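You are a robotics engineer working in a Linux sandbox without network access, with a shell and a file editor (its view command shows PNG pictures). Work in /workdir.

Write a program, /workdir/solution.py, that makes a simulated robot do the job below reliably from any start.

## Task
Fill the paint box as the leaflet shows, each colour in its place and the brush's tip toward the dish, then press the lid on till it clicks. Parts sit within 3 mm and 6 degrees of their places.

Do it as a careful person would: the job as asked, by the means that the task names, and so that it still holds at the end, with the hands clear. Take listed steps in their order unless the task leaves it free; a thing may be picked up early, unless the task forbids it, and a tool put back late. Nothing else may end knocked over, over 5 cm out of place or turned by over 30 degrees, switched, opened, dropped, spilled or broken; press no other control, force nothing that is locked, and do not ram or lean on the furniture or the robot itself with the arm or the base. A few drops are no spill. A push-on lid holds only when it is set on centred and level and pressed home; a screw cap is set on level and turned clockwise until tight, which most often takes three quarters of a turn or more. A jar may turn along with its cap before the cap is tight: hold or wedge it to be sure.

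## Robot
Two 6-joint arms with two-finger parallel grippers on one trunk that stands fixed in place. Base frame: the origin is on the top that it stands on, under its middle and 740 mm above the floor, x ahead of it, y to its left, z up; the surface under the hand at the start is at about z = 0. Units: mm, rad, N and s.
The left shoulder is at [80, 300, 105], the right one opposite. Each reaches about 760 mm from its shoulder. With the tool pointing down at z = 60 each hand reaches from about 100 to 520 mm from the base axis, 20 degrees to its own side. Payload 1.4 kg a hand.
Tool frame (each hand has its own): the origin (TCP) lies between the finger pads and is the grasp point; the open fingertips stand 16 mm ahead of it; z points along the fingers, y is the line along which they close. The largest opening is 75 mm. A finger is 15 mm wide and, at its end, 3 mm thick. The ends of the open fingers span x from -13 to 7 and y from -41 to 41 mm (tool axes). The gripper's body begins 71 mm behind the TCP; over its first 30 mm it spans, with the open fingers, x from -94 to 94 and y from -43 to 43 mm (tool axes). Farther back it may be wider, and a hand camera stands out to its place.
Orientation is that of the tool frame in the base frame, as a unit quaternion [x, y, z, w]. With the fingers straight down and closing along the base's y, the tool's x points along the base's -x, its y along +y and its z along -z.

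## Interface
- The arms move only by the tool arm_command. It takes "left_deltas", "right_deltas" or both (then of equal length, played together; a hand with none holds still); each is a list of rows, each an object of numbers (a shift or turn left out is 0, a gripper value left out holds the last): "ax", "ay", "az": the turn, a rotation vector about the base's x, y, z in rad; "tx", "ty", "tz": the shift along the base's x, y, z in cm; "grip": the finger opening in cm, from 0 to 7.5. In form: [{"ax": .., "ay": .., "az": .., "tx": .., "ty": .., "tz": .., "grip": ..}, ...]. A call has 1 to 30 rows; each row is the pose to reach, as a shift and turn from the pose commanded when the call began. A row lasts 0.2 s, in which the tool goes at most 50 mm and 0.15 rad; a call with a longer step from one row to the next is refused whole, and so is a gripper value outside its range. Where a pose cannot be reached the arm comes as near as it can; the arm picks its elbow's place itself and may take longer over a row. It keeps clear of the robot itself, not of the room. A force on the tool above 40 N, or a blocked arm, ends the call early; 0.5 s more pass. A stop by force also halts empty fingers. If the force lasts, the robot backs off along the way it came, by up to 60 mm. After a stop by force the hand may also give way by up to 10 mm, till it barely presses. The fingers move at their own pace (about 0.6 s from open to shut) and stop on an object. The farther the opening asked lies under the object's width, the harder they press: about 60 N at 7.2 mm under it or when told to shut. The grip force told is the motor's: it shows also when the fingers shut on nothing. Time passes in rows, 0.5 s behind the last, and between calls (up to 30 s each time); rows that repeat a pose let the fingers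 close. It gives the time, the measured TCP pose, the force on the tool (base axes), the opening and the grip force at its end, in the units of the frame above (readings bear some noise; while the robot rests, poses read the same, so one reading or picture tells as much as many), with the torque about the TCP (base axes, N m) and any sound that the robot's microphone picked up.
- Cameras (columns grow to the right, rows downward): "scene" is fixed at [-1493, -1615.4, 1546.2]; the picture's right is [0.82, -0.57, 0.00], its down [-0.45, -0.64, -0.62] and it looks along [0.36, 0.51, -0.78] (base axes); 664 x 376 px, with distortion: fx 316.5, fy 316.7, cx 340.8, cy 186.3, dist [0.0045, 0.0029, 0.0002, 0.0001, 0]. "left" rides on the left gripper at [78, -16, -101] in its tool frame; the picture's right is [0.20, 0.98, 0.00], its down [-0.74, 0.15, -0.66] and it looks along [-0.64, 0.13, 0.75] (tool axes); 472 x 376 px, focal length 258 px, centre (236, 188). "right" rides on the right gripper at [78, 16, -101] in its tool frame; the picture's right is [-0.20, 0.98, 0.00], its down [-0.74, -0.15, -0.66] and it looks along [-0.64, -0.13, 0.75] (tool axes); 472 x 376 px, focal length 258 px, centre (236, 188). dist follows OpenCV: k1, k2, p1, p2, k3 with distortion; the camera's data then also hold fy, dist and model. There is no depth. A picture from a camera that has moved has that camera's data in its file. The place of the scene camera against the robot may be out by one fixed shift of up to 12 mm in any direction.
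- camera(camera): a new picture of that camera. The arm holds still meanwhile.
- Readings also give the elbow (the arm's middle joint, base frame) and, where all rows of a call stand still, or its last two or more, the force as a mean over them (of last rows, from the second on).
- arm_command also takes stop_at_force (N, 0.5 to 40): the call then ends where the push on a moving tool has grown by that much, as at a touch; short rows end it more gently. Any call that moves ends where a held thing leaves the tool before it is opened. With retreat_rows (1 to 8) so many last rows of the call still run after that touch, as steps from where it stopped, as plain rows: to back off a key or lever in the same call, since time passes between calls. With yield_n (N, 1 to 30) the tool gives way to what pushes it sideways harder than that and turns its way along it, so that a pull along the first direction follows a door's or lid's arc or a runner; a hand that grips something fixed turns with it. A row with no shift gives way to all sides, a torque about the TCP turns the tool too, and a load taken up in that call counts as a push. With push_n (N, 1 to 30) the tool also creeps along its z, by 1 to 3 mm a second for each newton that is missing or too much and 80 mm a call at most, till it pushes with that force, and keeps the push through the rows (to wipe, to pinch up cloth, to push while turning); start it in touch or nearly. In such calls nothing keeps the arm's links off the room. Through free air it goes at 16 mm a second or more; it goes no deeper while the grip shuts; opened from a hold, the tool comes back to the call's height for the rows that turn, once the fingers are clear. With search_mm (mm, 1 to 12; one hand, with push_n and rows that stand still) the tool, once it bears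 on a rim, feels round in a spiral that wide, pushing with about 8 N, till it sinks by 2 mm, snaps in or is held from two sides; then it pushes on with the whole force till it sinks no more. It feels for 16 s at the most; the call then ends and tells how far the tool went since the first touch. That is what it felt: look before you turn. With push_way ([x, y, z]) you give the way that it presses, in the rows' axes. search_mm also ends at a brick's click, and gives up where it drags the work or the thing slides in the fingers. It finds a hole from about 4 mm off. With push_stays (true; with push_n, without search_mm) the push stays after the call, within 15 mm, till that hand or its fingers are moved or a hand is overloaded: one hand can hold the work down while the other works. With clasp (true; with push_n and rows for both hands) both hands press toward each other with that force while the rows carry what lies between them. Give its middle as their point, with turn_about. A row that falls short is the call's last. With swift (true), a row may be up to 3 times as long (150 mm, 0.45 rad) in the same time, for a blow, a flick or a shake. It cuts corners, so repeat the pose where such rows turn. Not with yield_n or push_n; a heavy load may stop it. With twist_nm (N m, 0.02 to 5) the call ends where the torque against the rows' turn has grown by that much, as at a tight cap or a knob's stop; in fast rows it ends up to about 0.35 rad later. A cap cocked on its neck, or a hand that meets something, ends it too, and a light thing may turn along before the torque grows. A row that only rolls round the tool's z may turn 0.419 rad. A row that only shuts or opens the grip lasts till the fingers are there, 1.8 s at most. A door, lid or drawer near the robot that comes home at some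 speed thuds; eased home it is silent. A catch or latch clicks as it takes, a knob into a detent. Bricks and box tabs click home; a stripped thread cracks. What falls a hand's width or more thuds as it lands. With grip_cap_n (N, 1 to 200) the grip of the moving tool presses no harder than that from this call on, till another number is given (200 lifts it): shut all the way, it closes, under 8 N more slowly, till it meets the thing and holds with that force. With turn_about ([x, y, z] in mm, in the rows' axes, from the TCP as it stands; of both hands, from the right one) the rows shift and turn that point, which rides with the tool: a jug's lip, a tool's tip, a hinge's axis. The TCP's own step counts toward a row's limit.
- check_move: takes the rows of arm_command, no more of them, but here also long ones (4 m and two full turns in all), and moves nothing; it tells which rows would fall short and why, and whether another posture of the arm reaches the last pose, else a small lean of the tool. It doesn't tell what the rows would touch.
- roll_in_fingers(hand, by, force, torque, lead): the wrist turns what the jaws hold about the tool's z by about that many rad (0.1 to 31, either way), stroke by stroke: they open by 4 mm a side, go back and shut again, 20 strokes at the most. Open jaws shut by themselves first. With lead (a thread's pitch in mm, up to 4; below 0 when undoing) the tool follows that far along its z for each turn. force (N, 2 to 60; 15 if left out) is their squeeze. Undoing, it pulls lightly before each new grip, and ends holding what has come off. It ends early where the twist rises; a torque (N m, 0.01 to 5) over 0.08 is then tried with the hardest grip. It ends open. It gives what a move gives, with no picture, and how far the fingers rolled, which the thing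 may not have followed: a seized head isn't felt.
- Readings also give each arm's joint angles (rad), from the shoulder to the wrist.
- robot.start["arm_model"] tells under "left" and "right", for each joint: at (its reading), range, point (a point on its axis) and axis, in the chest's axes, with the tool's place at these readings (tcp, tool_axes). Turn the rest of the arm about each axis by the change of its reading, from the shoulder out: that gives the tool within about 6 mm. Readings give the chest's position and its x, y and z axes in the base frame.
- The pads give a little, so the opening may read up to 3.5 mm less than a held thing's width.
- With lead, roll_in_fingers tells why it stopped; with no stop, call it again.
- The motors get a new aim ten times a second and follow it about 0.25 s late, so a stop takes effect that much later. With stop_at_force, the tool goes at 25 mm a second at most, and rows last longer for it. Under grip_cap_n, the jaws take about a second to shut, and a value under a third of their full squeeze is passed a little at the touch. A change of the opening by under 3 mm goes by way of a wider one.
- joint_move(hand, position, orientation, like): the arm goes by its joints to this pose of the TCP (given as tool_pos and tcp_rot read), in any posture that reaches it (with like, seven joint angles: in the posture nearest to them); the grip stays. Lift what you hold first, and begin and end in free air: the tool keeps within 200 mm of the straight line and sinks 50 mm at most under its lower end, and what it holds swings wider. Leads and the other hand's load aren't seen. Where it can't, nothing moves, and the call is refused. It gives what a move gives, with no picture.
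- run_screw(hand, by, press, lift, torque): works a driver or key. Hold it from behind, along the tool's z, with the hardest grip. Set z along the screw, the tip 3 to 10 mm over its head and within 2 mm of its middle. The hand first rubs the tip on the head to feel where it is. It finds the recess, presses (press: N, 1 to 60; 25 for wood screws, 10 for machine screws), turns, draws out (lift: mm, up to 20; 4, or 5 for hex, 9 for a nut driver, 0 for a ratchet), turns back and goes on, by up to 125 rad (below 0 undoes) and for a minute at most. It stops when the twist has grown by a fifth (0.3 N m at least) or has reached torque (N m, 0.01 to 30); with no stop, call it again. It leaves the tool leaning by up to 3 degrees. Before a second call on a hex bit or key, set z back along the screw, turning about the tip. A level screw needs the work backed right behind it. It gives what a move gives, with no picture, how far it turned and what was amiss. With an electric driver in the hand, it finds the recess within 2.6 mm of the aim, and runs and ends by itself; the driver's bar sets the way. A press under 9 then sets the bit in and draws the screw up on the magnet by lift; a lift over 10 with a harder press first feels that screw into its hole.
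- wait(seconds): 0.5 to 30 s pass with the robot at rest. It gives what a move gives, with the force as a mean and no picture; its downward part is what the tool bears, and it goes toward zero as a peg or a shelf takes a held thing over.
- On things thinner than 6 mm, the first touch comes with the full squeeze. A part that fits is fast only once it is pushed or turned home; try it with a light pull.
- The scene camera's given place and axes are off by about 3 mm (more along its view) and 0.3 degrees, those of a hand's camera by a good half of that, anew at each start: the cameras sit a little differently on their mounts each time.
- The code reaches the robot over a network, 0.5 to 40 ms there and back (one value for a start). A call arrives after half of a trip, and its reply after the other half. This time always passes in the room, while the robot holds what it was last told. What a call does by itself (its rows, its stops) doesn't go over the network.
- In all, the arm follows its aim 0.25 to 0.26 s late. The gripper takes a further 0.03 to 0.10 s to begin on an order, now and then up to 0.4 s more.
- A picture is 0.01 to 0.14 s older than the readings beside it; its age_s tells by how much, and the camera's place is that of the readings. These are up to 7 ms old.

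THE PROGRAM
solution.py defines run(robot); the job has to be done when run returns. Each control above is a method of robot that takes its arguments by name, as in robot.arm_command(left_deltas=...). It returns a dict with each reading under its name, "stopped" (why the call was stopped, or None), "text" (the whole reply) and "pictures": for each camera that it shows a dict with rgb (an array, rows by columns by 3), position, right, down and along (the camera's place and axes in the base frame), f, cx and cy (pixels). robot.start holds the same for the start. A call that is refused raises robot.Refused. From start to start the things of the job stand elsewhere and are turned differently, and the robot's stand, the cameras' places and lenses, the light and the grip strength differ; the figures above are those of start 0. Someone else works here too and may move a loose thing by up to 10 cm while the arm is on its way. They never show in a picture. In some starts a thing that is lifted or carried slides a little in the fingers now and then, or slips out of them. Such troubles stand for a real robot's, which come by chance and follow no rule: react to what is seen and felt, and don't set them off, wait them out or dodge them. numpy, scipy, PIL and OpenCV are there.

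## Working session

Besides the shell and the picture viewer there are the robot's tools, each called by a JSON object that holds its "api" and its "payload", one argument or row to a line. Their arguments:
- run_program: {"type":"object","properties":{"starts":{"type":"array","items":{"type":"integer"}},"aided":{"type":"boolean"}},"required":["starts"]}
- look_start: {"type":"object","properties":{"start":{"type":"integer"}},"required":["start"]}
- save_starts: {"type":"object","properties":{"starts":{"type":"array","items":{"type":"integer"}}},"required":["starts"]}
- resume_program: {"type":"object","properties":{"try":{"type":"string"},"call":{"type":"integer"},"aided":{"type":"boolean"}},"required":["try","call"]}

Start 0 reads:
clock: 0.0
left_tool_pos: [398.4, 293.3, 113.2]
left_tcp_rot: [-0.002, 1.0, -0.007, -0.004]
left_wrist_force: [-0.4, 0.4, 0.3]
left_wrist_torque: [0.02, -0.03, 0.01]
left_finger_gap: 75.2
left_finger_force: 0.1
left_joint angles: [0.012, 0.438, 0.0, 1.337, 1.372, 1.557, 0.014]
left_elbow: [193.0, 293.8, 344.7]
right_tool_pos: [398.6, -293.5, 121.8]
right_tcp_rot: [0.004, 1.0, 0.006, -0.007]
right_wrist_force: [0.0, 0.6, 0.1]
right_wrist_torque: [0.0, -0.03, 0.02]
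right_finger_gap: 75.2
right_finger_force: 0.0
right_joint angles: [0.01, 0.449, 0.0, 1.288, 1.419, 1.559, 0.017]
right_elbow: [193.1, -299.5, 344.9]
chest position: [0.0, 0.1, 105.0]
chest axes: [[1.0, 0.0, 0.0], [0.0, 1.0, 0.0], [0.0, 0.0, 1.0]]
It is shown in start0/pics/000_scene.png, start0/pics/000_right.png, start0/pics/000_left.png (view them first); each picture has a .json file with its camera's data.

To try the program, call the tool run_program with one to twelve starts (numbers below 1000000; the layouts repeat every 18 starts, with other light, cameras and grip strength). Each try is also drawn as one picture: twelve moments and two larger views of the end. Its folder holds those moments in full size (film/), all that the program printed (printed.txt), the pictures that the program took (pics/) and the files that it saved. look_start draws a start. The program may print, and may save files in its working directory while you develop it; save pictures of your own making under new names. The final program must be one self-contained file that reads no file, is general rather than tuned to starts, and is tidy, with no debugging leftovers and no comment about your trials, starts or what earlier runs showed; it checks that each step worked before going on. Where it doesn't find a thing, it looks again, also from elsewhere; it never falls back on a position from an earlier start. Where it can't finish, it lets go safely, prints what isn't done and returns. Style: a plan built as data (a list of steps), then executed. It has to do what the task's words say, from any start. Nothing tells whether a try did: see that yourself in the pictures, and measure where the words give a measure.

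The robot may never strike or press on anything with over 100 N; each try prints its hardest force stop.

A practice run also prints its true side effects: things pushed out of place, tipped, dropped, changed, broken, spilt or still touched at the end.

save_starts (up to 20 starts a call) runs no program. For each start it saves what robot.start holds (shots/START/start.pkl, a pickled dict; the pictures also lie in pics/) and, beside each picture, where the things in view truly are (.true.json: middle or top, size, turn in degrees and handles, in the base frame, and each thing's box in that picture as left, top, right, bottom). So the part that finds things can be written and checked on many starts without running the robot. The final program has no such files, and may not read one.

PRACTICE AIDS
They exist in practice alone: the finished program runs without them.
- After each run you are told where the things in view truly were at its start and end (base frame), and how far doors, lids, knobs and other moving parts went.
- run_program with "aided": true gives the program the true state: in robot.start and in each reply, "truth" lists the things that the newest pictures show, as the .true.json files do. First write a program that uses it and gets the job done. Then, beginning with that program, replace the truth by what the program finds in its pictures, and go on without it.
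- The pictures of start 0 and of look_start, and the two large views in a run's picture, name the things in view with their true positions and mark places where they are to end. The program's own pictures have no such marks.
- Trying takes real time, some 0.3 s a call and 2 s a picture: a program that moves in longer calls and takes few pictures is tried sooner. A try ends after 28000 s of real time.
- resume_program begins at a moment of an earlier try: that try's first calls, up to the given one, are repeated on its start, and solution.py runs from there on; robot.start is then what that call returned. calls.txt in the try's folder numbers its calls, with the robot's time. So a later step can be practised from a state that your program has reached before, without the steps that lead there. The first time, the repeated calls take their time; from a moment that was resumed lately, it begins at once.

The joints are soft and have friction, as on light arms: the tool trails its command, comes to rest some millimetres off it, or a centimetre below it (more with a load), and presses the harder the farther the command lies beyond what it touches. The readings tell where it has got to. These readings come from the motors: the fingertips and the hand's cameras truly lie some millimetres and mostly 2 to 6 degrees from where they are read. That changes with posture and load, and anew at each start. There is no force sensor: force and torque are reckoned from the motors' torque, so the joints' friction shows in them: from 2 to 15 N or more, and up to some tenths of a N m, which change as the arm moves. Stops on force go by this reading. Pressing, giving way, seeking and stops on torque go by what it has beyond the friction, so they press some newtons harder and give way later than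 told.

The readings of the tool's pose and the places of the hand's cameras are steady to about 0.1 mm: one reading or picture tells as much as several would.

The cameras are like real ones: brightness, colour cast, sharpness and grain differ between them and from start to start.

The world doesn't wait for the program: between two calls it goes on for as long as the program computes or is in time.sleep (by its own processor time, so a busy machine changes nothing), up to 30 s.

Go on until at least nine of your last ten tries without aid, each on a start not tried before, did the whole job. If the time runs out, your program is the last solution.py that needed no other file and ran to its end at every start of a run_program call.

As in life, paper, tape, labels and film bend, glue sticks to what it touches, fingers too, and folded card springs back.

```bash
cd /workdir; ls -laR . | head -50; cat start0/pics/*.json; nproc; python3 -c "import cv2, numpy, scipy; print(cv2.__version__, numpy.__version__, scipy.__version__)"
```

```text
.:
total 16
drwxr-xr-x  4 agent agent 4096 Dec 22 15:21 .
drwxr-xr-x 22 root  root  4096 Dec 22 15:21 ..
drwxr-xr-x  2 agent agent 4096 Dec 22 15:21 pics
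drwxr-xr-x  3 agent agent 4096 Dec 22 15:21 start0

./pics:
total 8
drwxr-xr-x 2 agent agent 4096 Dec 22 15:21 .
drwxr-xr-x 4 agent agent 4096 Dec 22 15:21 ..

./start0:
total 12
drwxr-xr-x 3 agent agent 4096 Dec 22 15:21 .
drwxr-xr-x 4 agent agent 4096 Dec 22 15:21 ..
drwxr-xr-x 2 agent agent 4096 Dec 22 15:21 pics

./start0/pics:
total 824
drwxr-xr-x 2 agent agent   4096 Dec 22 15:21 .
drwxr-xr-x 3 agent agent   4096 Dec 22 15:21 ..
-rw-r--r-- 1 agent agent    196 Jan  1  1970 000_left.json
-rw-r--r-- 1 agent agent 244369 Jan  1  1970 000_left.png
-rw-r--r-- 1 agent agent    197 Jan  1  1970 000_right.json
-rw-r--r-- 1 agent agent 195718 Jan  1  1970 000_right.png
-rw-r--r-- 1 agent agent    276 Jan  1  1970 000_scene.json
-rw-r--r-- 1 agent agent 380299 Jan  1  1970 000_scene.png
{"position": [322.1, 278.5, 214.9], "right": [-0.2068, 0.9783, -0.0112], "down": [0.7418, 0.1642, 0.6501], "along": [0.6378, 0.1261, -0.7597], "f": 257.8, "cx": 236.0, "cy": 188.0, "age_s": 0.036}{"position": [322.0, -278.2, 223.2], "right": [0.2102, 0.9776, 0.0098], "down": [0.7469, -0.1671, 0.6436], "along": [0.6309, -0.1279, -0.7653], "f": 257.8, "cx": 236.0, "cy": 188.0, "age_s": 0.048}{"position": [-1493.0, -1615.4, 1546.2], "right": [0.8184, -0.5747, 0.0], "down": [-0.4491, -0.6395, -0.624], "along": [0.3586, 0.5107, -0.7814], "f": 316.5, "cx": 340.8, "cy": 186.3, "fy": 316.7, "dist": [0.0045, 0.0029, 0.0002, 0.0001, 0], "model": "radial", "age_s": 0.072}2
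4.12.0 2.3.5 1.16.1
```

View /workdir/start0/pics/000_scene.png

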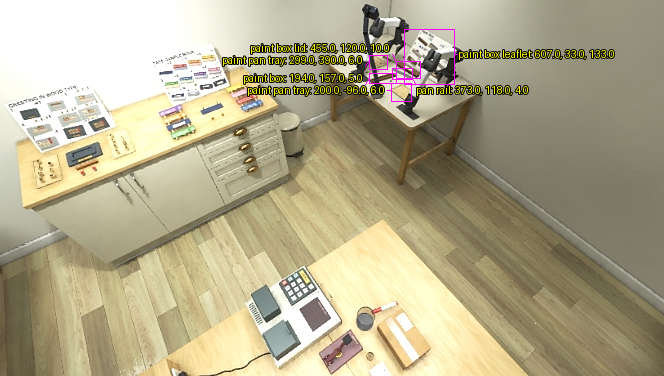

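View /workdir/start0/pics/000_right.png

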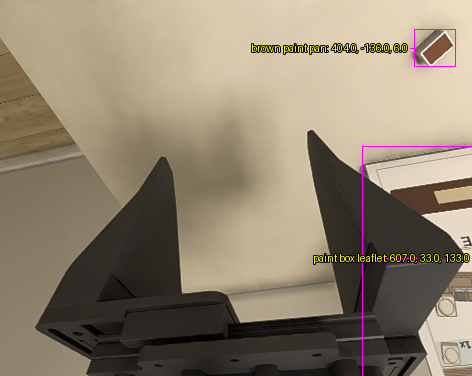

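View /workdir/start0/pics/000_left.png

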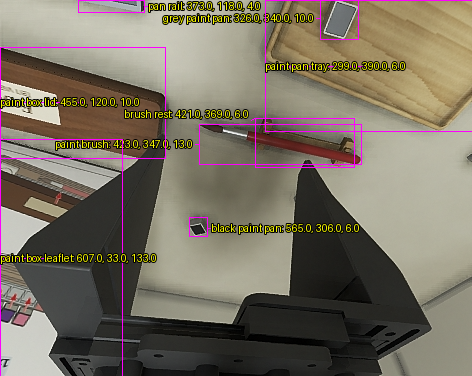

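{"api": "save_starts", "payload": {
  "starts": [0,1,2,3,4,5,6,7,8,9,10,11,12,13,14,15,16,17]
}}

```text
shots/0: start.pkl, pics/000_scene.true.json, pics/000_right.true.json, pics/000_left.true.json
shots/1: start.pkl, pics/000_scene.true.json, pics/000_right.true.json, pics/000_left.true.json
shots/2: start.pkl, pics/000_scene.true.json, pics/000_right.true.json, pics/000_left.true.json
shots/3: start.pkl, pics/000_scene.true.json, pics/000_right.true.json, pics/000_left.true.json
shots/4: start.pkl, pics/000_scene.true.json, pics/000_right.true.json, pics/000_left.true.json
shots/5: start.pkl, pics/000_scene.true.json, pics/000_right.true.json, pics/000_left.true.json
shots/6: start.pkl, pics/000_scene.true.json, pics/000_right.true.json, pics/000_left.true.json
shots/7: start.pkl, pics/000_scene.true.json, pics/000_right.true.json, pics/000_left.true.json
shots/8: start.pkl, pics/000_scene.true.json, pics/000_right.true.json, pics/000_left.true.json
shots/9: start.pkl, pics/000_scene.true.json, pics/000_right.true.json, pics/000_left.true.json
shots/10: start.pkl, pics/000_scene.true.json, pics/000_right.true.json, pics/000_left.true.json
shots/11: start.pkl, pics/000_scene.true.json, pics/000_right.true.json, pics/000_left.true.json
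shots/12: start.pkl, pics/000_scene.true.json, pics/000_right.true.json, pics/000_left.true.json
shots/13: start.pkl, pics/000_scene.true.json, pics/000_right.true.json, pics/000_left.true.json
shots/14: start.pkl, pics/000_scene.true.json, pics/000_right.true.json, pics/000_left.true.json
shots/15: start.pkl, pics/000_scene.true.json, pics/000_right.true.json, pics/000_left.true.json
shots/16: start.pkl, pics/000_scene.true.json, pics/000_right.true.json, pics/000_left.true.json
shots/17: start.pkl, pics/000_scene.true.json, pics/000_right.true.json, pics/000_left.true.json
```

{"api": "look_start", "payload": {
  "start": 1
}}

```text
clock: 0.0
left_tool_pos: [398.4, 293.1, 113.2]
left_tcp_rot: [-0.004, 1.0, -0.007, -0.003]
left_wrist_force: [0.1, 0.3, 0.7]
left_wrist_torque: [0.0, -0.01, 0.02]
left_finger_gap: 74.8
left_finger_force: 0.2
left_joint angles: [0.01, 0.436, 0.0, 1.339, 1.372, 1.555, 0.017]
left_elbow: [193.5, 302.4, 342.0]
right_tool_pos: [398.4, -293.2, 121.1]
right_tcp_rot: [0.003, 1.0, 0.007, -0.009]
right_wrist_force: [0.2, 0.3, -0.3]
right_wrist_torque: [0.05, -0.03, 0.01]
right_finger_gap: 75.0
right_finger_force: 0.2
right_joint angles: [0.01, 0.452, 0.0, 1.288, 1.421, 1.557, 0.016]
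right_elbow: [194.4, -298.3, 343.6]
chest position: [-0.1, 0.1, 104.9]
chest axes: [[1.0, 0.0, 0.0], [0.0, 1.0, 0.0], [0.0, 0.0, 1.0]]
pictures: runs/002_start1/pics/000_scene.png, runs/002_start1/pics/000_right.png, runs/002_start1/pics/000_left.png
```

```bash
cd /workdir; cat shots/0/pics/000_scene.true.json; echo; cat shots/0/pics/000_left.true.json; echo;  cat shots/0/pics/000_right.true.json; echo; python3 -c "
import pickle
d=pickle.load(open('shots/0/start.pkl','rb'))
for k,v in d.items():
    if k=='pictures':
        for c,p in v.items(): print(c,{a:(b if a!='rgb' else b.shape) for a,b in p.items()})
    else: print(k,repr(v))
"; ls shots/0/pics
```

```text
{"time_s": 0.0, "things": [{"name": "paint box", "centre": [194.0, 157.0, 5.0], "size": [242.0, 56.0, 10.0], "yaw": 171.0, "tilt": 0, "foot_top_z": [0.0, 11.0], "box": [369, 73, 396, 83]}, {"name": "pan rail", "centre": [373.0, 118.0, 4.0], "size": [193.0, 26.0, 8.0], "yaw": -79.0, "tilt": 0, "foot_top_z": [0.0, 8.0], "box": [392, 68, 412, 79]}, {"name": "brown paint pan", "centre": [404.0, -136.0, 6.0], "size": [16.0, 19.0, 11.0], "yaw": -139.0, "tilt": 0, "foot_top_z": [0.0, 11.0]}, {"name": "black paint pan", "centre": [565.0, 306.0, 6.0], "size": [16.0, 19.0, 11.0], "yaw": -53.0, "tilt": 0, "foot_top_z": [0.0, 11.0]}, {"name": "paint brush", "centre": [423.0, 347.0, 13.0], "size": [152.0, 9.0, 9.0], "yaw": -84.0, "tilt": 0, "foot_top_z": [9.0, 18.0]}, {"name": "paint box lid", "centre": [455.0, 120.0, 10.0], "size": [242.0, 56.0, 21.0], "yaw": -87.0, "tilt": 0, "foot_top_z": [0.0, 21.0], "box": [396, 61, 420, 78]}, {"name": "grey paint pan", "centre": [326.0, 340.0, 10.0], "size": [16.0, 19.0, 11.0], "yaw": -83.0, "tilt": 0, "foot_top_z": [4.0, 15.0]}, {"name": "brush rest", "centre": [421.0, 369.0, 6.0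], "size": [88.0, 28.0, 12.0], "yaw": -84.0, "tilt": 0, "foot_top_z": [0.0, 12.0]}, {"name": "paint pan tray", "centre": [299.0, 390.0, 6.0], "size": [175.0, 135.0, 11.0], "yaw": -90.0, "tilt": 0, "foot_top_z": [0.0, 11.0], "box": [369, 55, 387, 69]}, {"name": "paint pan tray", "centre": [200.0, -96.0, 6.0], "size": [175.0, 135.0, 11.0], "yaw": -90.0, "tilt": 0, "foot_top_z": [0.0, 11.0], "box": [391, 83, 411, 101]}, {"name": "paint box leaflet", "centre": [607.0, 33.0, 133.0], "size": [420.0, 193.0, 265.0], "yaw": -91.0, "tilt": 0, "foot_top_z": [0.0, 265.0], "box": [404, 29, 454, 84]}]}
{"time_s": 0.0, "things": [{"name": "paint box", "centre": [194.0, 157.0, 5.0], "size": [242.0, 56.0, 10.0], "yaw": 171.0, "tilt": 0, "foot_top_z": [0.0, 11.0]}, {"name": "pan rail", "centre": [373.0, 118.0, 4.0], "size": [193.0, 26.0, 8.0], "yaw": -79.0, "tilt": 0, "foot_top_z": [0.0, 8.0], "box": [78, 0, 144, 12]}, {"name": "brown paint pan", "centre": [404.0, -136.0, 6.0], "size": [16.0, 19.0, 11.0], "yaw": -139.0, "tilt": 0, "foot_top_z": [0.0, 11.0]}, {"name": "black paint pan", "centre": [565.0, 306.0, 6.0], "size": [16.0, 19.0, 11.0], "yaw": -53.0, "tilt": 0, "foot_top_z": [0.0, 11.0], "box": [189, 217, 207, 236]}, {"name": "paint brush", "centre": [423.0, 347.0, 13.0], "size": [152.0, 9.0, 9.0], "yaw": -84.0, "tilt": 0, "foot_top_z": [9.0, 18.0], "box": [199, 124, 361, 164]}, {"name": "paint box lid", "centre": [455.0, 120.0, 10.0], "size": [242.0, 56.0, 21.0], "yaw": -87.0, "tilt": 0, "foot_top_z": [0.0, 21.0], "box": [0, 47, 165, 158]}, {"name": "grey paint pan", "centre": [326.0, 340.0, 10.0], "size": [16.0, 19.0, 11.0], "yaw": -83.0, "tilt": 0, "foot_top_z": [4.0, 15.0], "box": [320, 0, 358, 39]}, {"name": "brush rest", "centre": [421.0, 369.0, 6.0], "size": [88.0, 28.0, 12.0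], "yaw": -84.0, "tilt": 0, "foot_top_z": [0.0, 12.0], "box": [255, 118, 354, 167]}, {"name": "paint pan tray", "centre": [299.0, 390.0, 6.0], "size": [175.0, 135.0, 11.0], "yaw": -90.0, "tilt": 0, "foot_top_z": [0.0, 11.0], "box": [265, 0, 472, 131]}, {"name": "paint pan tray", "centre": [200.0, -96.0, 6.0], "size": [175.0, 135.0, 11.0], "yaw": -90.0, "tilt": 0, "foot_top_z": [0.0, 11.0]}, {"name": "paint box leaflet", "centre": [607.0, 33.0, 133.0], "size": [420.0, 193.0, 265.0], "yaw": -91.0, "tilt": 0, "foot_top_z": [0.0, 265.0], "box": [0, 139, 122, 376]}]}
{"time_s": 0.0, "things": [{"name": "paint box", "centre": [194.0, 157.0, 5.0], "size": [242.0, 56.0, 10.0], "yaw": 171.0, "tilt": 0, "foot_top_z": [0.0, 11.0]}, {"name": "pan rail", "centre": [373.0, 118.0, 4.0], "size": [193.0, 26.0, 8.0], "yaw": -79.0, "tilt": 0, "foot_top_z": [0.0, 8.0]}, {"name": "brown paint pan", "centre": [404.0, -136.0, 6.0], "size": [16.0, 19.0, 11.0], "yaw": -139.0, "tilt": 0, "foot_top_z": [0.0, 11.0], "box": [414, 29, 455, 66]}, {"name": "black paint pan", "centre": [565.0, 306.0, 6.0], "size": [16.0, 19.0, 11.0], "yaw": -53.0, "tilt": 0, "foot_top_z": [0.0, 11.0]}, {"name": "paint brush", "centre": [423.0, 347.0, 13.0], "size": [152.0, 9.0, 9.0], "yaw": -84.0, "tilt": 0, "foot_top_z": [9.0, 18.0]}, {"name": "paint box lid", "centre": [455.0, 120.0, 10.0], "size": [242.0, 56.0, 21.0], "yaw": -87.0, "tilt": 0, "foot_top_z": [0.0, 21.0]}, {"name": "grey paint pan", "centre": [326.0, 340.0, 10.0], "size": [16.0, 19.0, 11.0], "yaw": -83.0, "tilt": 0, "foot_top_z": [4.0, 15.0]}, {"name": "brush rest", "centre": [421.0, 369.0, 6.0], "size": [88.0, 28.0, 12.0], "yaw": -84.0, "tilt": 0, "foot_top_z": [0.0, 12.0]}, {"name": "paint pan tray", "centre": [299.0, 390.0, 6.0], "size": [175.0, 135.0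, 11.0], "yaw": -90.0, "tilt": 0, "foot_top_z": [0.0, 11.0]}, {"name": "paint pan tray", "centre": [200.0, -96.0, 6.0], "size": [175.0, 135.0, 11.0], "yaw": -90.0, "tilt": 0, "foot_top_z": [0.0, 11.0]}, {"name": "paint box leaflet", "centre": [607.0, 33.0, 133.0], "size": [420.0, 193.0, 265.0], "yaw": -91.0, "tilt": 0, "foot_top_z": [0.0, 265.0], "box": [362, 146, 472, 376]}]}
stopped None
text 'clock: 0.0\nleft_tool_pos: [398.4, 293.3, 113.2]\nleft_tcp_rot: [-0.002, 1.0, -0.007, -0.004]\nleft_wrist_force: [-0.4, 0.4, 0.3]\nleft_wrist_torque: [0.02, -0.03, 0.01]\nleft_finger_gap: 75.2\nleft_finger_force: 0.1\nleft_joint angles: [0.012, 0.438, 0.0, 1.337, 1.372, 1.557, 0.014]\nleft_elbow: [193.0, 293.8, 344.7]\nright_tool_pos: [398.6, -293.5, 121.8]\nright_tcp_rot: [0.004, 1.0, 0.006, -0.007]\nright_wrist_force: [0.0, 0.6, 0.1]\nright_wrist_torque: [0.0, -0.03, 0.02]\nright_finger_gap: 75.2\nright_finger_force: 0.0\nright_joint angles: [0.01, 0.449, 0.0, 1.288, 1.419, 1.559, 0.017]\nright_elbow: [193.1, -299.5, 344.9]\nchest position: [0.0, 0.1, 105.0]\nchest axes: [[1.0, 0.0, 0.0], [0.0, 1.0, 0.0], [0.0, 0.0, 1.0]]'
clock 0.0
left_tool_pos [398.4, 293.3, 113.2]
left_tcp_rot [-0.002, 1.0, -0.007, -0.004]
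left_wrist_force [-0.4, 0.4, 0.3]
left_wrist_torque [0.02, -0.03, 0.01]
left_finger_gap 75.2
left_finger_force 0.1
left_joint angles [0.012, 0.438, 0.0, 1.337, 1.372, 1.557, 0.014]
left_elbow [193.0, 293.8, 344.7]
right_tool_pos [398.6, -293.5, 121.8]
right_tcp_rot [0.004, 1.0, 0.006, -0.007]
right_wrist_force [0.0, 0.6, 0.1]
right_wrist_torque [0.0, -0.03, 0.02]
right_finger_gap 75.2
right_finger_force 0.0
right_joint angles [0.01, 0.449, 0.0, 1.288, 1.419, 1.559, 0.017]
right_elbow [193.1, -299.5, 344.9]
chest position [0.0, 0.1, 105.0]
chest axes [[1.0, 0.0, 0.0], [0.0, 1.0, 0.0], [0.0, 0.0, 1.0]]
scene {'position': array([-1493. , -1615.4,  1546.2]), 'right': array([ 0.8184, -0.5747,  0.    ]), 'down': array([-0.4491, -0.6395, -0.624 ]), 'along': array([ 0.3586,  0.5107, -0.7814]), 'f': 316.5, 'cx': 340.8, 'cy': 186.3, 'fy': 316.7, 'dist': array([0.0045, 0.0029, 0.0002, 0.0001, 0.    ]), 'model': 'radial', 'age_s': 0.072, 'rgb': (376, 664, 3)}
right {'position': array([ 322. , -278.2,  223.2]), 'right': array([0.2102, 0.9776, 0.0098]), 'down': array([ 0.7469, -0.1671,  0.6436]), 'along': array([ 0.6309, -0.1279, -0.7653]), 'f': 257.8, 'cx': 236.0, 'cy': 188.0, 'age_s': 0.048, 'rgb': (376, 472, 3)}
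left {'position': array([322.1, 278.5, 214.9]), 'right': array([-0.2068,  0.9783, -0.0112]), 'down': array([0.7418, 0.1642, 0.6501]), 'along': array([ 0.6378,  0.1261, -0.7597]), 'f': 257.8, 'cx': 236.0, 'cy': 188.0, 'age_s': 0.036, 'rgb': (376, 472, 3)}
arm_model {'left': {'at': [0.01134, 0.43825, 0.0, 1.33692, 1.3727, 1.55753, 0.01449], 'range': [[-2.58309, 3.01942], [-1.53589, 2.05949], [0.0, 0.0], [0.03491, 3.05433], [-1.53589, 1.53589], [0.03491, 3.10669], [-2.05949, 2.05949]], 'point': [[60.0, 300.0, -40.9], [80.0, 299.7, 0.0], [80.0, 299.7, 0.0], [192.0, 298.5, 239.1], [444.1, 295.6, 248.2], [483.1, 295.2, 173.9], [443.4, 295.2, 138.9]], 'axis': [[0.0, 0.0, -1.0], [0.0114, 0.9999, 0.0], [0.0, 0.0, 0.0], [0.0114, 0.9999, 0.0], [0.0114, 0.9999, 0.0], [0.9999, -0.0114, -0.0061], [0.0062, 0.0133, 0.9999]], 'slides': [False, False, False, False, False, False, False], 'tcp': [398.6, 293.3, 8.2], 'tool_axes': [[-1.0, -0.0031, 0.0063], [-0.0032, 0.9999, -0.0133], [-0.0062, -0.0133, -0.9999]]}, 'right': {'at': [0.01082, 0.44907, 0.0, 1.28875, 1.41825, 1.55788, 0.01833], 'range': [[-2.58309, 3.01942], [-1.53589, 2.05949], [0.0, 0.0], [0.03491, 3.05433], [-1.53589, 1.53589], [0.03491, 3.10669], [-2.05949, 2.05949]], 'point': [[60.0, -300.0, -40.9], [80.0, -299.8, 0.0], [80.0, -299.8, 0.0], [194.6, -298.5, 237.9], [446.2, -295.8, 256.3], [484.6, -295.4, 181.7], [444.6, -295.4, 147.0]], 'axis': [[0.0, 0.0, 1.0], [-0.0109, 0.9999, 0.0], [0.0, 0.0, 0.0], [-0.0109, 0.9999, 0.0], [-0.0109, 0.9999, 0.0], [-0.9998, -0.0109, 0.0146], [-0.0147, 0.0128, -0.9998]], 'slides': [False, False, False, False, False, False, False], 'tcp': [398.6, -293.4, 16.7], 'tool_axes': [[-0.9999, 0.0074, 0.0148], [0.0076, 0.9999, 0.0127], [-0.0147, 0.0128, -0.9998]]}}
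000_left.json
000_left.png
000_left.true.json
000_right.json
000_right.png
000_right.true.json
000_scene.json
000_scene.png
000_scene.true.json
```

View /workdir/runs/002_start1/pics/000_scene.png

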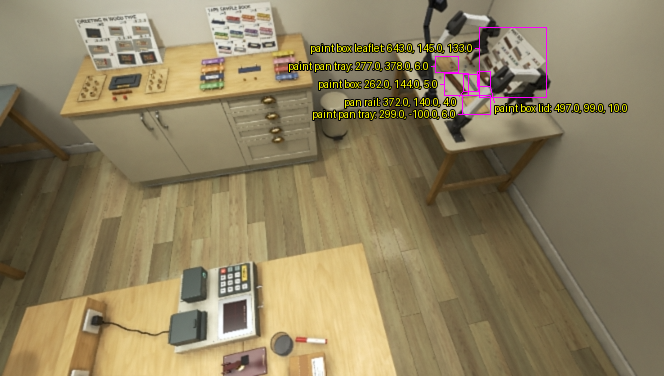

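View /workdir/runs/002_start1/pics/000_left.png

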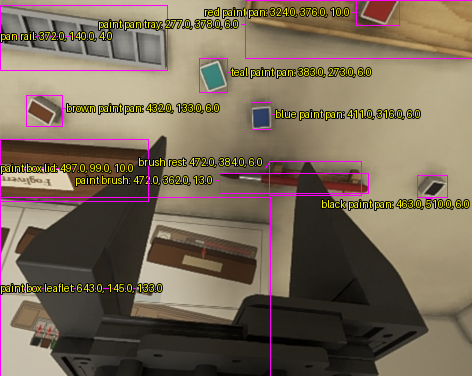

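View /workdir/runs/002_start1/pics/000_right.png

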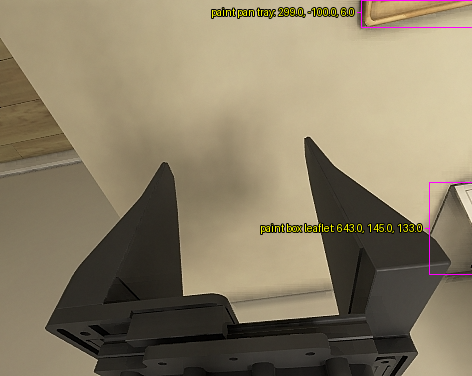

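```bash
cd /workdir; python3 -c "
import json
for s in range(18):
    d=json.load(open(f'shots/{s}/pics/000_scene.true.json'))
    print('---',s)
    for t in sorted(d['things'],key=lambda t:t['name'][::-1]):
        print('  ',t['name'].replace('paint ',''),[int(v) for v in t['centre']],[int(v) for v in t['size']] if 'paint pan' not in t['name'] or 'tray' in t['name'] else '',int(t['yaw']), {k:v for k,v in t.items() if k not in ('name','centre','size','yaw','box','foot_top_z') and v} or '',end=';')
    print()
"
```

```text
--- 0
   box lid [455, 120, 10] [242, 56, 21] -87 ;   brush [423, 347, 13] [152, 9, 9] -84 ;   pan rail [373, 118, 4] [193, 26, 8] -79 ;   black pan [565, 306, 6]  -53 ;   brown pan [404, -136, 6]  -139 ;   grey pan [326, 340, 10]  -83 ;   box leaflet [607, 33, 133] [420, 193, 265] -91 ;   brush rest [421, 369, 6] [88, 28, 12] -84 ;   box [194, 157, 5] [242, 56, 10] 171 ;   pan tray [299, 390, 6] [175, 135, 11] -90 ;   pan tray [200, -96, 6] [175, 135, 11] -90 ;
--- 1
   box lid [497, 99, 10] [242, 56, 21] -87 ;   brush [472, 362, 13] [152, 9, 9] -89 ;   pan rail [372, 140, 4] [193, 26, 8] -89 ;   red pan [324, 376, 10]  173 ;   blue pan [411, 316, 6]  104 ;   black pan [463, 510, 6]  86 ;   teal pan [383, 273, 6]  -64 ;   brown pan [432, 133, 6]  -34 ;   box leaflet [643, 145, 133] [420, 193, 265] -90 ;   brush rest [472, 384, 6] [88, 28, 12] -89 ;   box [262, 144, 5] [242, 56, 10] -83 ;   pan tray [277, 378, 6] [175, 135, 11] -90 ;   pan tray [299, -100, 6] [175, 135, 11] -90 ;
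--- 2
   box lid [468, 88, 10] [242, 56, 21] 80 ;   mixing dish [380, 107, 6] [30, 40, 12] -72 ;   brush [421, 332, 13] [152, 9, 9] -90 ;   pan rail [500, 357, 4] [193, 26, 8] -89 ;   grey pan [326, 340, 10]  -83 ;   box leaflet [634, 92, 133] [420, 193, 265] -91 ;   brush rest [421, 354, 6] [88, 28, 12] -90 ;   box [234, 186, 5] [242, 56, 10] 6 ;   pan tray [299, 390, 6] [175, 135, 11] -90 ;   pan tray [299, -100, 6] [175, 135, 11] -90 ;
--- 3
   box lid [415, 107, 10] [242, 56, 21] -87 ;   brush [393, 352, 13] [152, 9, 9] -94 ;   pan rail [334, 154, 4] [193, 26, 8] -91 ;   red pan [394, 481, 6]  -48 ;   yellow pan [456, 289, 6]  -26 ;   box leaflet [593, 195, 133] [420, 193, 265] -90 ;   brush rest [394, 374, 6] [88, 28, 12] -94 ;   box [241, 189, 5] [242, 56, 10] 85 ;   pan tray [249, 440, 6] [175, 135, 11] -90 ;   pan tray [249, -50, 6] [175, 135, 11] -90 ;
--- 4
   box lid [396, 44, 10] [242, 56, 21] 85 ;   mixing dish [153, 70, 6] [30, 40, 12] -28 ;   brush [440, 263, 13] [152, 9, 9] -102 ;   pan rail [313, 132, 4] [193, 26, 8] -90 ;   black pan [362, 343, 6]  -80 ;   pink pan [465, 88, 6]  15 ;   teal pan [385, 196, 6]  33 ;   yellow pan [413, 466, 6]  125 ;   box leaflet [593, 92, 133] [420, 193, 265] -89 ;   brush rest [444, 284, 6] [88, 28, 12] -102 ;   box [254, 74, 5] [242, 56, 10] -90 ;   pan tray [249, 340, 6] [175, 135, 11] -90 ;   pan tray [262, -166, 6] [175, 135, 11] -81 ;
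--- 5
   box lid [466, 135, 10] [242, 56, 21] -83 ;   brush [432, 400, 13] [152, 9, 9] -75 ;   pan rail [381, 187, 4] [193, 26, 8] -91 ;   purple pan [502, -104, 6]  -95 ;   black pan [427, 297, 6]  170 ;   yellow pan [385, 511, 6]  148 ;   grey pan [326, 340, 10]  -83 ;   box leaflet [650, 256, 133] [420, 193, 265] -91 ;   brush rest [426, 421, 6] [88, 28, 12] -75 ;   box [294, 145, 5] [242, 56, 10] -90 ;   pan tray [299, 390, 6] [175, 135, 11] -90 ;   pan tray [299, -100, 6] [175, 135, 11] -90 ;
--- 6
   box lid [456, 103, 10] [242, 56, 21] -88 ;   mixing dish [462, -62, 6] [30, 40, 12] -5 ;   brush [487, 368, 13] [152, 9, 9] -105 ;   pan rail [371, 151, 4] [193, 26, 8] -94 ;   red pan [349, 290, 6]  91 ;   orange pan [375, 19, 6]  -78 ;   purple pan [404, -57, 6]  35 ;   black pan [322, 404, 10]  -20 ;   pink pan [161, -94, 6]  162 ;   teal pan [213, 96, 6]  -82 ;   green pan [166, -226, 6]  177 ;   brown pan [121, -93, 6]  116 ;   grey pan [326, 340, 10]  -83 ;   brush rest [493, 390, 6] [88, 28, 12] -105 ;   box [294, 145, 5] [242, 56, 10] -90 ;   pan tray [299, 390, 6] [175, 135, 11] -90 ;
--- 7
   box lid [461, 119, 10] [242, 56, 21] -91 ;   mixing dish [425, -195, 6] [30, 40, 12] -177 ;   brush [422, 407, 13] [152, 9, 9] -89 ;   pan rail [396, 153, 4] [193, 26, 8] -94 ;   blue pan [325, 418, 6]  -2 ;   teal pan [589, 383, 6]  -135 ;   green pan [462, -100, 6]  -53 ;   yellow pan [345, 235, 6]  179 ;   box leaflet [622, 111, 133] [420, 193, 265] -85 ;   brush rest [421, 429, 6] [88, 28, 12] -89 ;   box [192, 187, 5] [242, 56, 10] -177 ;   pan tray [244, 413, 6] [175, 135, 11] -82 ;   pan tray [299, -100, 6] [175, 135, 11] -90 ;
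--- 8
   box lid [462, 148, 10] [242, 56, 21] 91 ;   brush [404, 380, 13] [152, 9, 9] -88 ;   pan rail [218, 102, 4] [193, 26, 8] 87 ;   black pan [462, 321, 6]  -175 ;   box leaflet [645, 136, 133] [420, 193, 265] -92 ;   brush rest [403, 402, 6] [88, 28, 12] -88 ;   box [320, 125, 5] [242, 56, 10] -88 ;   pan tray [259, 398, 6] [175, 135, 11] -100 ;   pan tray [259, -133, 6] [175, 135, 11] -82 ;
--- 9
   box lid [467, 148, 10] [242, 56, 21] -93 ;   brush [416, 373, 13] [152, 9, 9] -104 ;   pan rail [386, 180, 4] [193, 26, 8] -86 ;   blue pan [479, 468, 6]  8 ;   brown pan [481, -152, 6]  32 ;   grey pan [326, 340, 10]  -83 ;   box leaflet [634, 176, 133] [420, 193, 265] -91 ;   brush rest [422, 394, 6] [88, 28, 12] -104 ;   box [204, 119, 5] [242, 56, 10] -35 ;   pan tray [299, 390, 6] [175, 135, 11] -90 ;   pan tray [341, -118, 6] [175, 135, 11] -86 ;
--- 10
   box lid [384, 96, 10] [242, 56, 21] -96 ;   pan rail [273, 97, 4] [193, 26, 8] -90 ;   box leaflet [543, 95, 133] [420, 193, 265] -90 ;   box [199, 104, 5] [242, 56, 10] -89 ;   pan tray [199, 340, 6] [175, 135, 11] -90 ;   pan tray [199, -150, 6] [175, 135, 11] -90 ;
--- 11
   box lid [443, 98, 10] [242, 56, 21] -88 ;   brush [447, 316, 13] [152, 9, 9] -83 ;   pan rail [373, 119, 4] [193, 26, 8] -93 ;   red pan [386, 377, 6]  99 ;   orange pan [429, -171, 6]  -101 ;   black pan [505, 184, 6]  95 ;   pink pan [485, -141, 6]  -76 ;   yellow pan [493, 257, 6]  128 ;   box leaflet [650, 112, 133] [420, 193, 265] -91 ;   brush rest [444, 338, 6] [88, 28, 12] -83 ;   box [200, 37, 5] [242, 56, 10] 161 ;   pan tray [299, -150, 6] [175, 135, 11] -90 ;   pan tray [222, 371, 6] [175, 135, 11] -64 ;
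--- 12
   box lid [425, 216, 10] [242, 56, 21] -90 ;   brush [435, 451, 13] [152, 9, 9] -83 ;   pan rail [348, 259, 4] [193, 26, 8] -98 ;   black pan [333, 440, 6]  105 ;   box leaflet [589, 237, 133] [420, 193, 265] -90 ;   brush rest [433, 473, 6] [88, 28, 12] -83 ;   box [244, 245, 5] [242, 56, 10] -90 ;   pan tray [249, 490, 6] [175, 135, 11] -90 ;   pan tray [249, 0, 6] [175, 135, 11] -90 ;
--- 13
   box lid [459, 145, 10] [242, 56, 21] -90 ;   mixing dish [556, -85, 6] [30, 40, 12] 85 ;   brush [427, 382, 13] [152, 9, 9] -98 ;   pan rail [379, 160, 4] [193, 26, 8] -90 ;   red pan [381, 429, 6]  39 ;   blue pan [376, 389, 6]  -179 ;   black pan [479, 365, 6]  -56 ;   yellow pan [249, 554, 6]  -169 ;   grey pan [326, 340, 10]  -83 ;   box leaflet [607, 188, 133] [420, 193, 265] -89 ;   brush rest [430, 404, 6] [88, 28, 12] -98 ;   box [254, 160, 5] [242, 56, 10] -75 ;   pan tray [299, 390, 6] [175, 135, 11] -90 ;   pan tray [338, -104, 6] [175, 135, 11] -107 ;
--- 14
   box lid [456, 43, 10] [242, 56, 21] -87 ;   mixing dish [457, -174, 6] [30, 40, 12] -147 ;   brush [443, 306, 13] [152, 9, 9] -87 ;   pan rail [376, 41, 4] [193, 26, 8] -93 ;   orange pan [362, -230, 6]  -141 ;   black pan [362, 214, 6]  162 ;   green pan [396, -146, 6]  -66 ;   brown pan [342, -364, 6]  -95 ;   yellow pan [478, 202, 6]  164 ;   box leaflet [618, 59, 133] [420, 193, 265] -87 ;   brush rest [442, 328, 6] [88, 28, 12] -87 ;   box [290, 30, 5] [242, 56, 10] -89 ;   pan tray [284, 288, 6] [175, 135, 11] -62 ;   pan tray [277, -223, 6] [175, 135, 11] -83 ;
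--- 15
   box lid [450, 185, 10] [242, 56, 21] -97 ;   brush [473, 410, 13] [152, 9, 9] -82 ;   pan rail [379, 260, 4] [193, 26, 8] -90 ;   blue pan [406, 350, 6]  160 ;   teal pan [424, 523, 6]  173 ;   box leaflet [617, 198, 133] [420, 193, 265] -89 ;   brush rest [470, 432, 6] [88, 28, 12] -82 ;   box [310, 226, 5] [242, 56, 10] -88 ;   pan tray [187, 499, 6] [175, 135, 11] -75 ;   pan tray [272, -26, 6] [175, 135, 11] -71 ;
--- 16
   box lid [436, 50, 10] [242, 56, 21] -90 ;   mixing dish [141, -28, 6] [30, 40, 12] -137 ;   brush [457, 259, 13] [152, 9, 9] -122 ;   pan rail [379, 60, 4] [193, 26, 8] -90 ;   orange pan [493, -185, 6]  -21 ;   purple pan [443, -118, 6]  -63 ;   blue pan [420, 410, 6]  -71 ;   black pan [386, 228, 6]  -154 ;   green pan [432, -199, 6]  36 ;   box leaflet [637, 25, 133] [420, 193, 265] -90 ;   brush rest [468, 278, 6] [88, 28, 12] -122 ;   box [307, 52, 5] [242, 56, 10] -87 ;   pan tray [299, 290, 6] [175, 135, 11] -90 ;   pan tray [299, -200, 6] [175, 135, 11] -90 ;
--- 17
   box lid [459, 145, 10] [242, 56, 21] -90 ;   brush [442, 380, 13] [152, 9, 9] -102 ;   pan rail [363, 136, 4] [193, 26, 8] -91 ;   blue pan [398, 272, 6]  -155 ;   teal pan [512, 154, 6]  -99 ;   green pan [436, -116, 6]  75 ;   grey pan [326, 340, 10]  -83 ;   box leaflet [637, 114, 133] [420, 193, 265] -91 ;   brush rest [446, 401, 6] [88, 28, 12] -102 ;   box [294, 145, 5] [242, 56, 10] -90 ;   pan tray [299, 390, 6] [175, 135, 11] -90 ;   pan tray [294, -129, 6] [175, 135, 11] -86 ;
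```

```bash
mkdir -p /workdir/dev && cd /workdir && cat > dev/kin.py <<'EOF'
import numpy as np, pickle
from scipy.spatial.transform import Rotation as Rot
from scipy.optimize import least_squares
M=pickle.load(open('/workdir/shots/0/start.pkl','rb'))['arm_model']
CH=np.array([0,0,105.])
def fk(side,q,M=M):
    m=M[side]; R=np.eye(3); t=np.zeros(3)
    for i in range(7):
        a=np.array(m['axis'][i]); 
        if not a.any(): continue
        a=a/np.linalg.norm(a); p=np.array(m['point'][i])
        Ri=Rot.from_rotvec(a*(q[i]-m['at'][i])).as_matrix()
        t=t+R@(p-Ri@p); R=R@Ri
    return R@np.array(m['tcp'])+t+CH, R@np.array(m['tool_axes']).T
def ik(side,p,R,q0=None):
    m=M[side]; idx=[0,1,3,4,5,6]
    q0=np.array(m['at'] if q0 is None else q0)
    lo=np.array(m['range'])[idx,0];hi=np.array(m['range'])[idx,1]
    def f(x):
        q=np.zeros(7);q[idx]=x
        pp,RR=fk(side,q)
        return np.r_[pp-p,200*Rot.from_matrix(RR@R.T).as_rotvec()]
    r=least_squares(f,np.clip(q0[idx],lo+1e-3,hi-1e-3),bounds=(lo,hi))
    q=np.zeros(7);q[idx]=r.x
    return q,np.linalg.norm(r.fun)
DOWN=np.diag([-1.,1,-1])
def ori(yaw,pitch=0):
    return Rot.from_euler('z',yaw,degrees=True).as_matrix()@Rot.from_euler('y',-pitch,degrees=True).as_matrix()@DOWN
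if __name__=='__main__':
    for pitch in (-30,-15,0,15,30):
        print('pitch',pitch)
        for z in (10,60,110,150,200,250,300,350):
            print(z,''.join('#' if ik('left',np.array([60+r,300,z]),ori(0,pitch))[1]<1 else '.' for r in range(0,700,20)))
EOF
python3 dev/kin.py
```

```text
pitch -30
10 ################...................
60 #############......................
110 ...................................
150 ...................................
200 ...................................
250 ...................................
300 ...................................
350 ...................................
pitch -15
10 ####################...............
60 ##################.................
110 ...############....................
150 ...................................
200 ...................................
250 ...................................
300 ...................................
350 ...................................
pitch 0
10 ########################...........
60 .######################............
110 ...##################..............
150 .....#############.................
200 ...................................
250 ...................................
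300 ...................................
350 ...................................
pitch 15
10 .##########################........
60 .#########################.........
110 ..#######################..........
150 ....####################...........
200 .......##############..............
250 ...................................
300 ...................................
350 ...................................
pitch 30
10 ...############################....
60 ..############################.....
110 ..###########################......
150 ...#########################.......
200 ....######################.........
250 .......################............
300 ............######.................
350 ...................................
```

```bash
cd /workdir && cat > solution.py <<'EOF'
import numpy as np, pickle
from scipy.spatial.transform import Rotation as Rot
DOWN=np.diag([-1.,1,-1])
def ori(yaw,pitch=0):
    return Rot.from_euler('z',yaw,degrees=True).as_matrix()@Rot.from_euler('y',-pitch,degrees=True).as_matrix()@DOWN
class Arm:
    def __init__(s,robot,side):
        s.r=robot;s.side=side
        s.p=np.array(robot.start[side+'_tool_pos']);s.R=Rot.from_quat(robot.start[side+'_tcp_rot']).as_matrix()
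    def go(s,p,R,grip=None):
        p=np.array(p,float)
        d=p-s.p;w=Rot.from_matrix(R@s.R.T).as_rotvec()
        n=int(max(np.linalg.norm(d)/35,np.linalg.norm(w)/0.12))+1
        rows=[]
        for i in list(range(1,n+1))+[n]:
            t=d*i/n/10;a=w*i/n
            row=dict(tx=t[0],ty=t[1],tz=t[2],ax=a[0],ay=a[1],az=a[2])
            if grip is not None: row['grip']=grip/10
            rows.append({k:float(v) for k,v in row.items()})
        o=s.r.arm_command(**{s.side+'_deltas':rows})
        s.p=p;s.R=R
        print('CMD',p,Rot.from_matrix(R).as_quat().round(3));print(o['text'],list(o['pictures']))
        return o
def run(robot):
    L=Arm(robot,'left');Rr=Arm(robot,'right')
    log=[]
    for a,p,y,pi in [(L,(300,200,150),-20,0),(L,(330,120,190),-20,25),(L,(400,50,170),-10,35),(L,(200,250,150),-20,0),(L,(220,300,150),-90,0),(L,(250,300,150),60,0),(L,(350,300,150),0,0),
                     (Rr,(200,-250,150),30,0),(Rr,(220,-250,150),90,0),(Rr,(350,-150,150),20,0)]:
        a.go(p,ori(y,pi))
        o=robot.camera(camera=a.side);log.append(o)
        print(o['text'],o.keys())
    pickle.dump(log,open('log.pkl','wb'))
EOF
```

```text
(no output)
```

{"api": "run_program", "payload": {
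  "starts": [0],
  "aided": true
}}

```text
start 0: the program ran to its end; ended at 25 s after 20 calls; force stops 0; side effects: none; picture: runs/003_start0/film.png
truly, at the start (base frame, mm): paint box middle [194.0, 157.0, 5.0], turned 171.0 degrees; pan rail middle [373.0, 118.0, 4.0], turned -79.0 degrees; brown paint pan middle [404.0, -136.0, 6.0], turned -139.0 degrees; black paint pan middle [565.0, 306.0, 6.0], turned -53.0 degrees; paint brush middle [423.0, 347.0, 13.0], turned -84.0 degrees; paint box lid middle [455.0, 120.0, 10.0], turned -87.0 degrees; grey paint pan middle [326.0, 340.0, 10.0], turned -83.0 degrees; brush rest middle [421.0, 369.0, 6.0], turned -84.0 degrees; paint pan tray middle [299.0, 390.0, 6.0], turned -90.0 degrees; paint pan tray middle [200.0, -96.0, 6.0], turned -90.0 degrees; paint box leaflet middle [607.0, 33.0, 133.0], turned -91.0 degrees
truly, at the end (base frame, mm): paint box middle [194.0, 157.0, 5.0], turned 171.0 degrees; pan rail middle [373.0, 118.0, 4.0], turned -79.0 degrees; orange paint pan middle [345.0, -119.0, 6.0], turned -154.0 degrees; blue paint pan middle [481.0, 405.0, 6.0], turned 77.0 degrees; teal paint pan middle [375.0, 545.0, 6.0], turned -7.0 degrees; brown paint pan middle [404.0, -136.0, 6.0], turned -139.0 degrees; black paint pan middle [565.0, 306.0, 6.0], turned -53.0 degrees; mixing dish middle [433.0, -52.0, 6.0], turned -105.0 degrees; paint brush middle [423.0, 347.0, 13.0], turned -84.0 degrees; paint box lid middle [455.0, 120.0, 10.0], turned -87.0 degrees; grey paint pan middle [326.0, 340.0, 10.0], turned -83.0 degrees; brush rest middle [421.0, 369.0, 6.0], turned -84.0 degrees; paint pan tray middle [299.0, 390.0, 6.0], turned -90.0 degrees; paint pan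 tray middle [200.0, -96.0, 6.0], turned -90.0 degrees; paint box leaflet middle [607.0, 33.0, 133.0], turned -91.0 degrees
inger_gap: 75.2
left_finger_force: 0.0
left_joint angles: [-0.007, 0.229, 0.0, 1.471, 1.433, 1.578, 0.012]
left_elbow: [140.5, 303.3, 360.5]
right_tool_pos: [204.3, -246.5, 150.4]
right_tcp_rot: [-0.258, 0.966, 0.008, 0.01]
right_wrist_force: [1.7, 0.0, 1.6]
right_wrist_torque: [0.03, -0.04, 0.05]
right_finger_gap: 75.2
right_finger_force: 0.1
right_joint angles: [0.38, -0.298, 0.0, 1.972, 1.447, 1.557, -0.141]
right_elbow: [6.3, -319.2, 358.2]
right joints allow a turn about the tool's z of: [1.92, -1.571]
chest position: [0.0, 0.1, 105.0]
chest axes: [[1.0, 0.0, 0.0], [0.0, 1.0, 0.0], [0.0, 0.0, 1.0]] []
taken dict_keys(['stopped', 'text', 'taken', 'truth', 'pictures'])
CMD [ 220. -250.  150.] [-0.707  0.707  0.     0.   ]
clock: 22.4
left_tool_pos: [348.6, 302.5, 149.5]
left_tcp_rot: [-0.01, 1.0, 0.003, 0.004]
left_wrist_force: [-2.8, -0.7, -0.8]
left_wrist_torque: [-0.01, -0.01, 0.0]
left_finger_gap: 75.2
left_finger_force: 0.1
left_joint angles: [-0.007, 0.229, 0.0, 1.471, 1.433, 1.578, 0.012]
left_elbow: [141.0, 302.8, 363.0]
right_tool_pos: [224.4, -245.3, 150.7]
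right_tcp_rot: [-0.698, 0.716, 0.003, 0.012]
right_wrist_force: [2.0, 0.1, 0.9]
right_wrist_torque: [0.05, -0.02, -0.01]
right_finger_gap: 75.2
right_finger_force: 0.1
right_joint angles: [0.527, -0.316, 0.0, 1.984, 1.452, 1.56, -1.018]
right_elbow: [6.6, -331.7, 356.9]
right joints allow a turn about the tool's z of: [3.491, -0.873]
chest position: [0.0, 0.1, 105.0]
chest axes: [[1.0, 0.0, 0.0], [0.0, 1.0, 0.0], [0.0, 0.0, 1.0]] []
taken dict_keys(['stopped', 'text', 'taken', 'truth', 'pictures'])
CMD [ 350. -150.  150.] [-0.174  0.985  0.     0.   ]
clock: 25.3
left_tool_pos: [348.9, 302.3, 149.6]
left_tcp_rot: [-0.009, 1.0, 0.004, 0.004]
left_wrist_force: [-3.0, 0.4, -1.4]
left_wrist_torque: [0.05, -0.05, 0.03]
left_finger_gap: 75.2
left_finger_force: 0.2
left_joint angles: [-0.005, 0.229, 0.0, 1.47, 1.433, 1.578, 0.012]
left_elbow: [141.0, 302.8, 363.0]
right_tool_pos: [347.1, -146.9, 150.5]
right_tcp_rot: [-0.19, 0.982, 0.008, 0.007]
right_wrist_force: [-2.9, -0.1, -2.5]
right_wrist_torque: [0.02, -0.04, 0.05]
right_finger_gap: 75.2
right_finger_force: 0.1
right_joint angles: [0.471, 0.372, 0.0, 1.279, 1.473, 1.56, 0.091]
right_elbow: [164.2, -247.2, 349.4]
right joints allow a turn about the tool's z of: [1.92, -2.269]
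chest position: [0.0, 0.1, 105.0]
chest axes: [[1.0, 0.0, 0.0], [0.0, 1.0, 0.0], [0.0, 0.0, 1.0]] []
taken dict_keys(['stopped', 'text', 'taken', 'truth', 'pictures'])
```

```bash
cd /workdir; ls runs/003_start0 runs/003_start0/*/; head -5 runs/003_start0/calls.txt | cut -c1-300; cat > dev/mont.py <<'EOF'
import sys,cv2,numpy as np,glob
def montage(ims,cols,labels=None):
    h=max(i.shape[0] for i in ims);w=max(i.shape[1] for i in ims)
    rows=(len(ims)+cols-1)//cols
    M=np.zeros((rows*h,cols*w,3),np.uint8)
    for k,i in enumerate(ims):
        i=i.copy()
        if i.ndim==2:i=cv2.cvtColor(i,cv2.COLOR_GRAY2BGR)
        if labels: cv2.putText(i,str(labels[k]),(3,14),0,0.5,(0,0,0),3);cv2.putText(i,str(labels[k]),(3,14),0,0.5,(0,255,255),1)
        M[k//cols*h:k//cols*h+i.shape[0],k%cols*w:k%cols*w+i.shape[1]]=i
    return M
if __name__=='__main__':
    out,cols,scale=sys.argv[1],int(sys.argv[2]),float(sys.argv[3]);fs=sys.argv[4:]
    ims=[]
    for f in fs:
        i=cv2.imread(f)
        if 'left' in f or 'right' in f: i=i[::-1,::-1]
        ims.append(cv2.resize(i,None,fx=scale,fy=scale,interpolation=cv2.INTER_CUBIC if scale>1 else cv2.INTER_AREA))
    cv2.imwrite(out,montage(ims,cols,[f.split('/')[-1][:-4] for f in fs]))
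EOF
python3 dev/mont.py /tmp/m.png 4 1 runs/003_start0/pics/*t.png
```

```text
runs/003_start0:
calls.txt
film
film.png
log.pkl
pics
printed.txt
solution.py

runs/003_start0/film/:
00_0s.png
01_0s.png
02_7s.png
03_7s.png
04_7s.png
05_15s.png
06_15s.png
07_22s.png
08_22s.png
09_22s.png
10_25s.png
11_25s.png

runs/003_start0/pics/:
000_left.json
000_left.png
000_right.json
000_right.png
000_scene.json
000_scene.png
002_left.json
002_left.png
004_left.json
004_left.png
006_left.json
006_left.png
009_left.json
009_left.png
011_left.json
011_left.png
014_left.json
014_left.png
016_left.json
016_left.png
018_right.json
018_right.png
021_right.json
021_right.png
023_right.json
023_right.png
1 1.7 s arm_command
2 1.8 s camera
3 3.3 s arm_command
4 3.3 s camera
5 4.7 s arm_command
```

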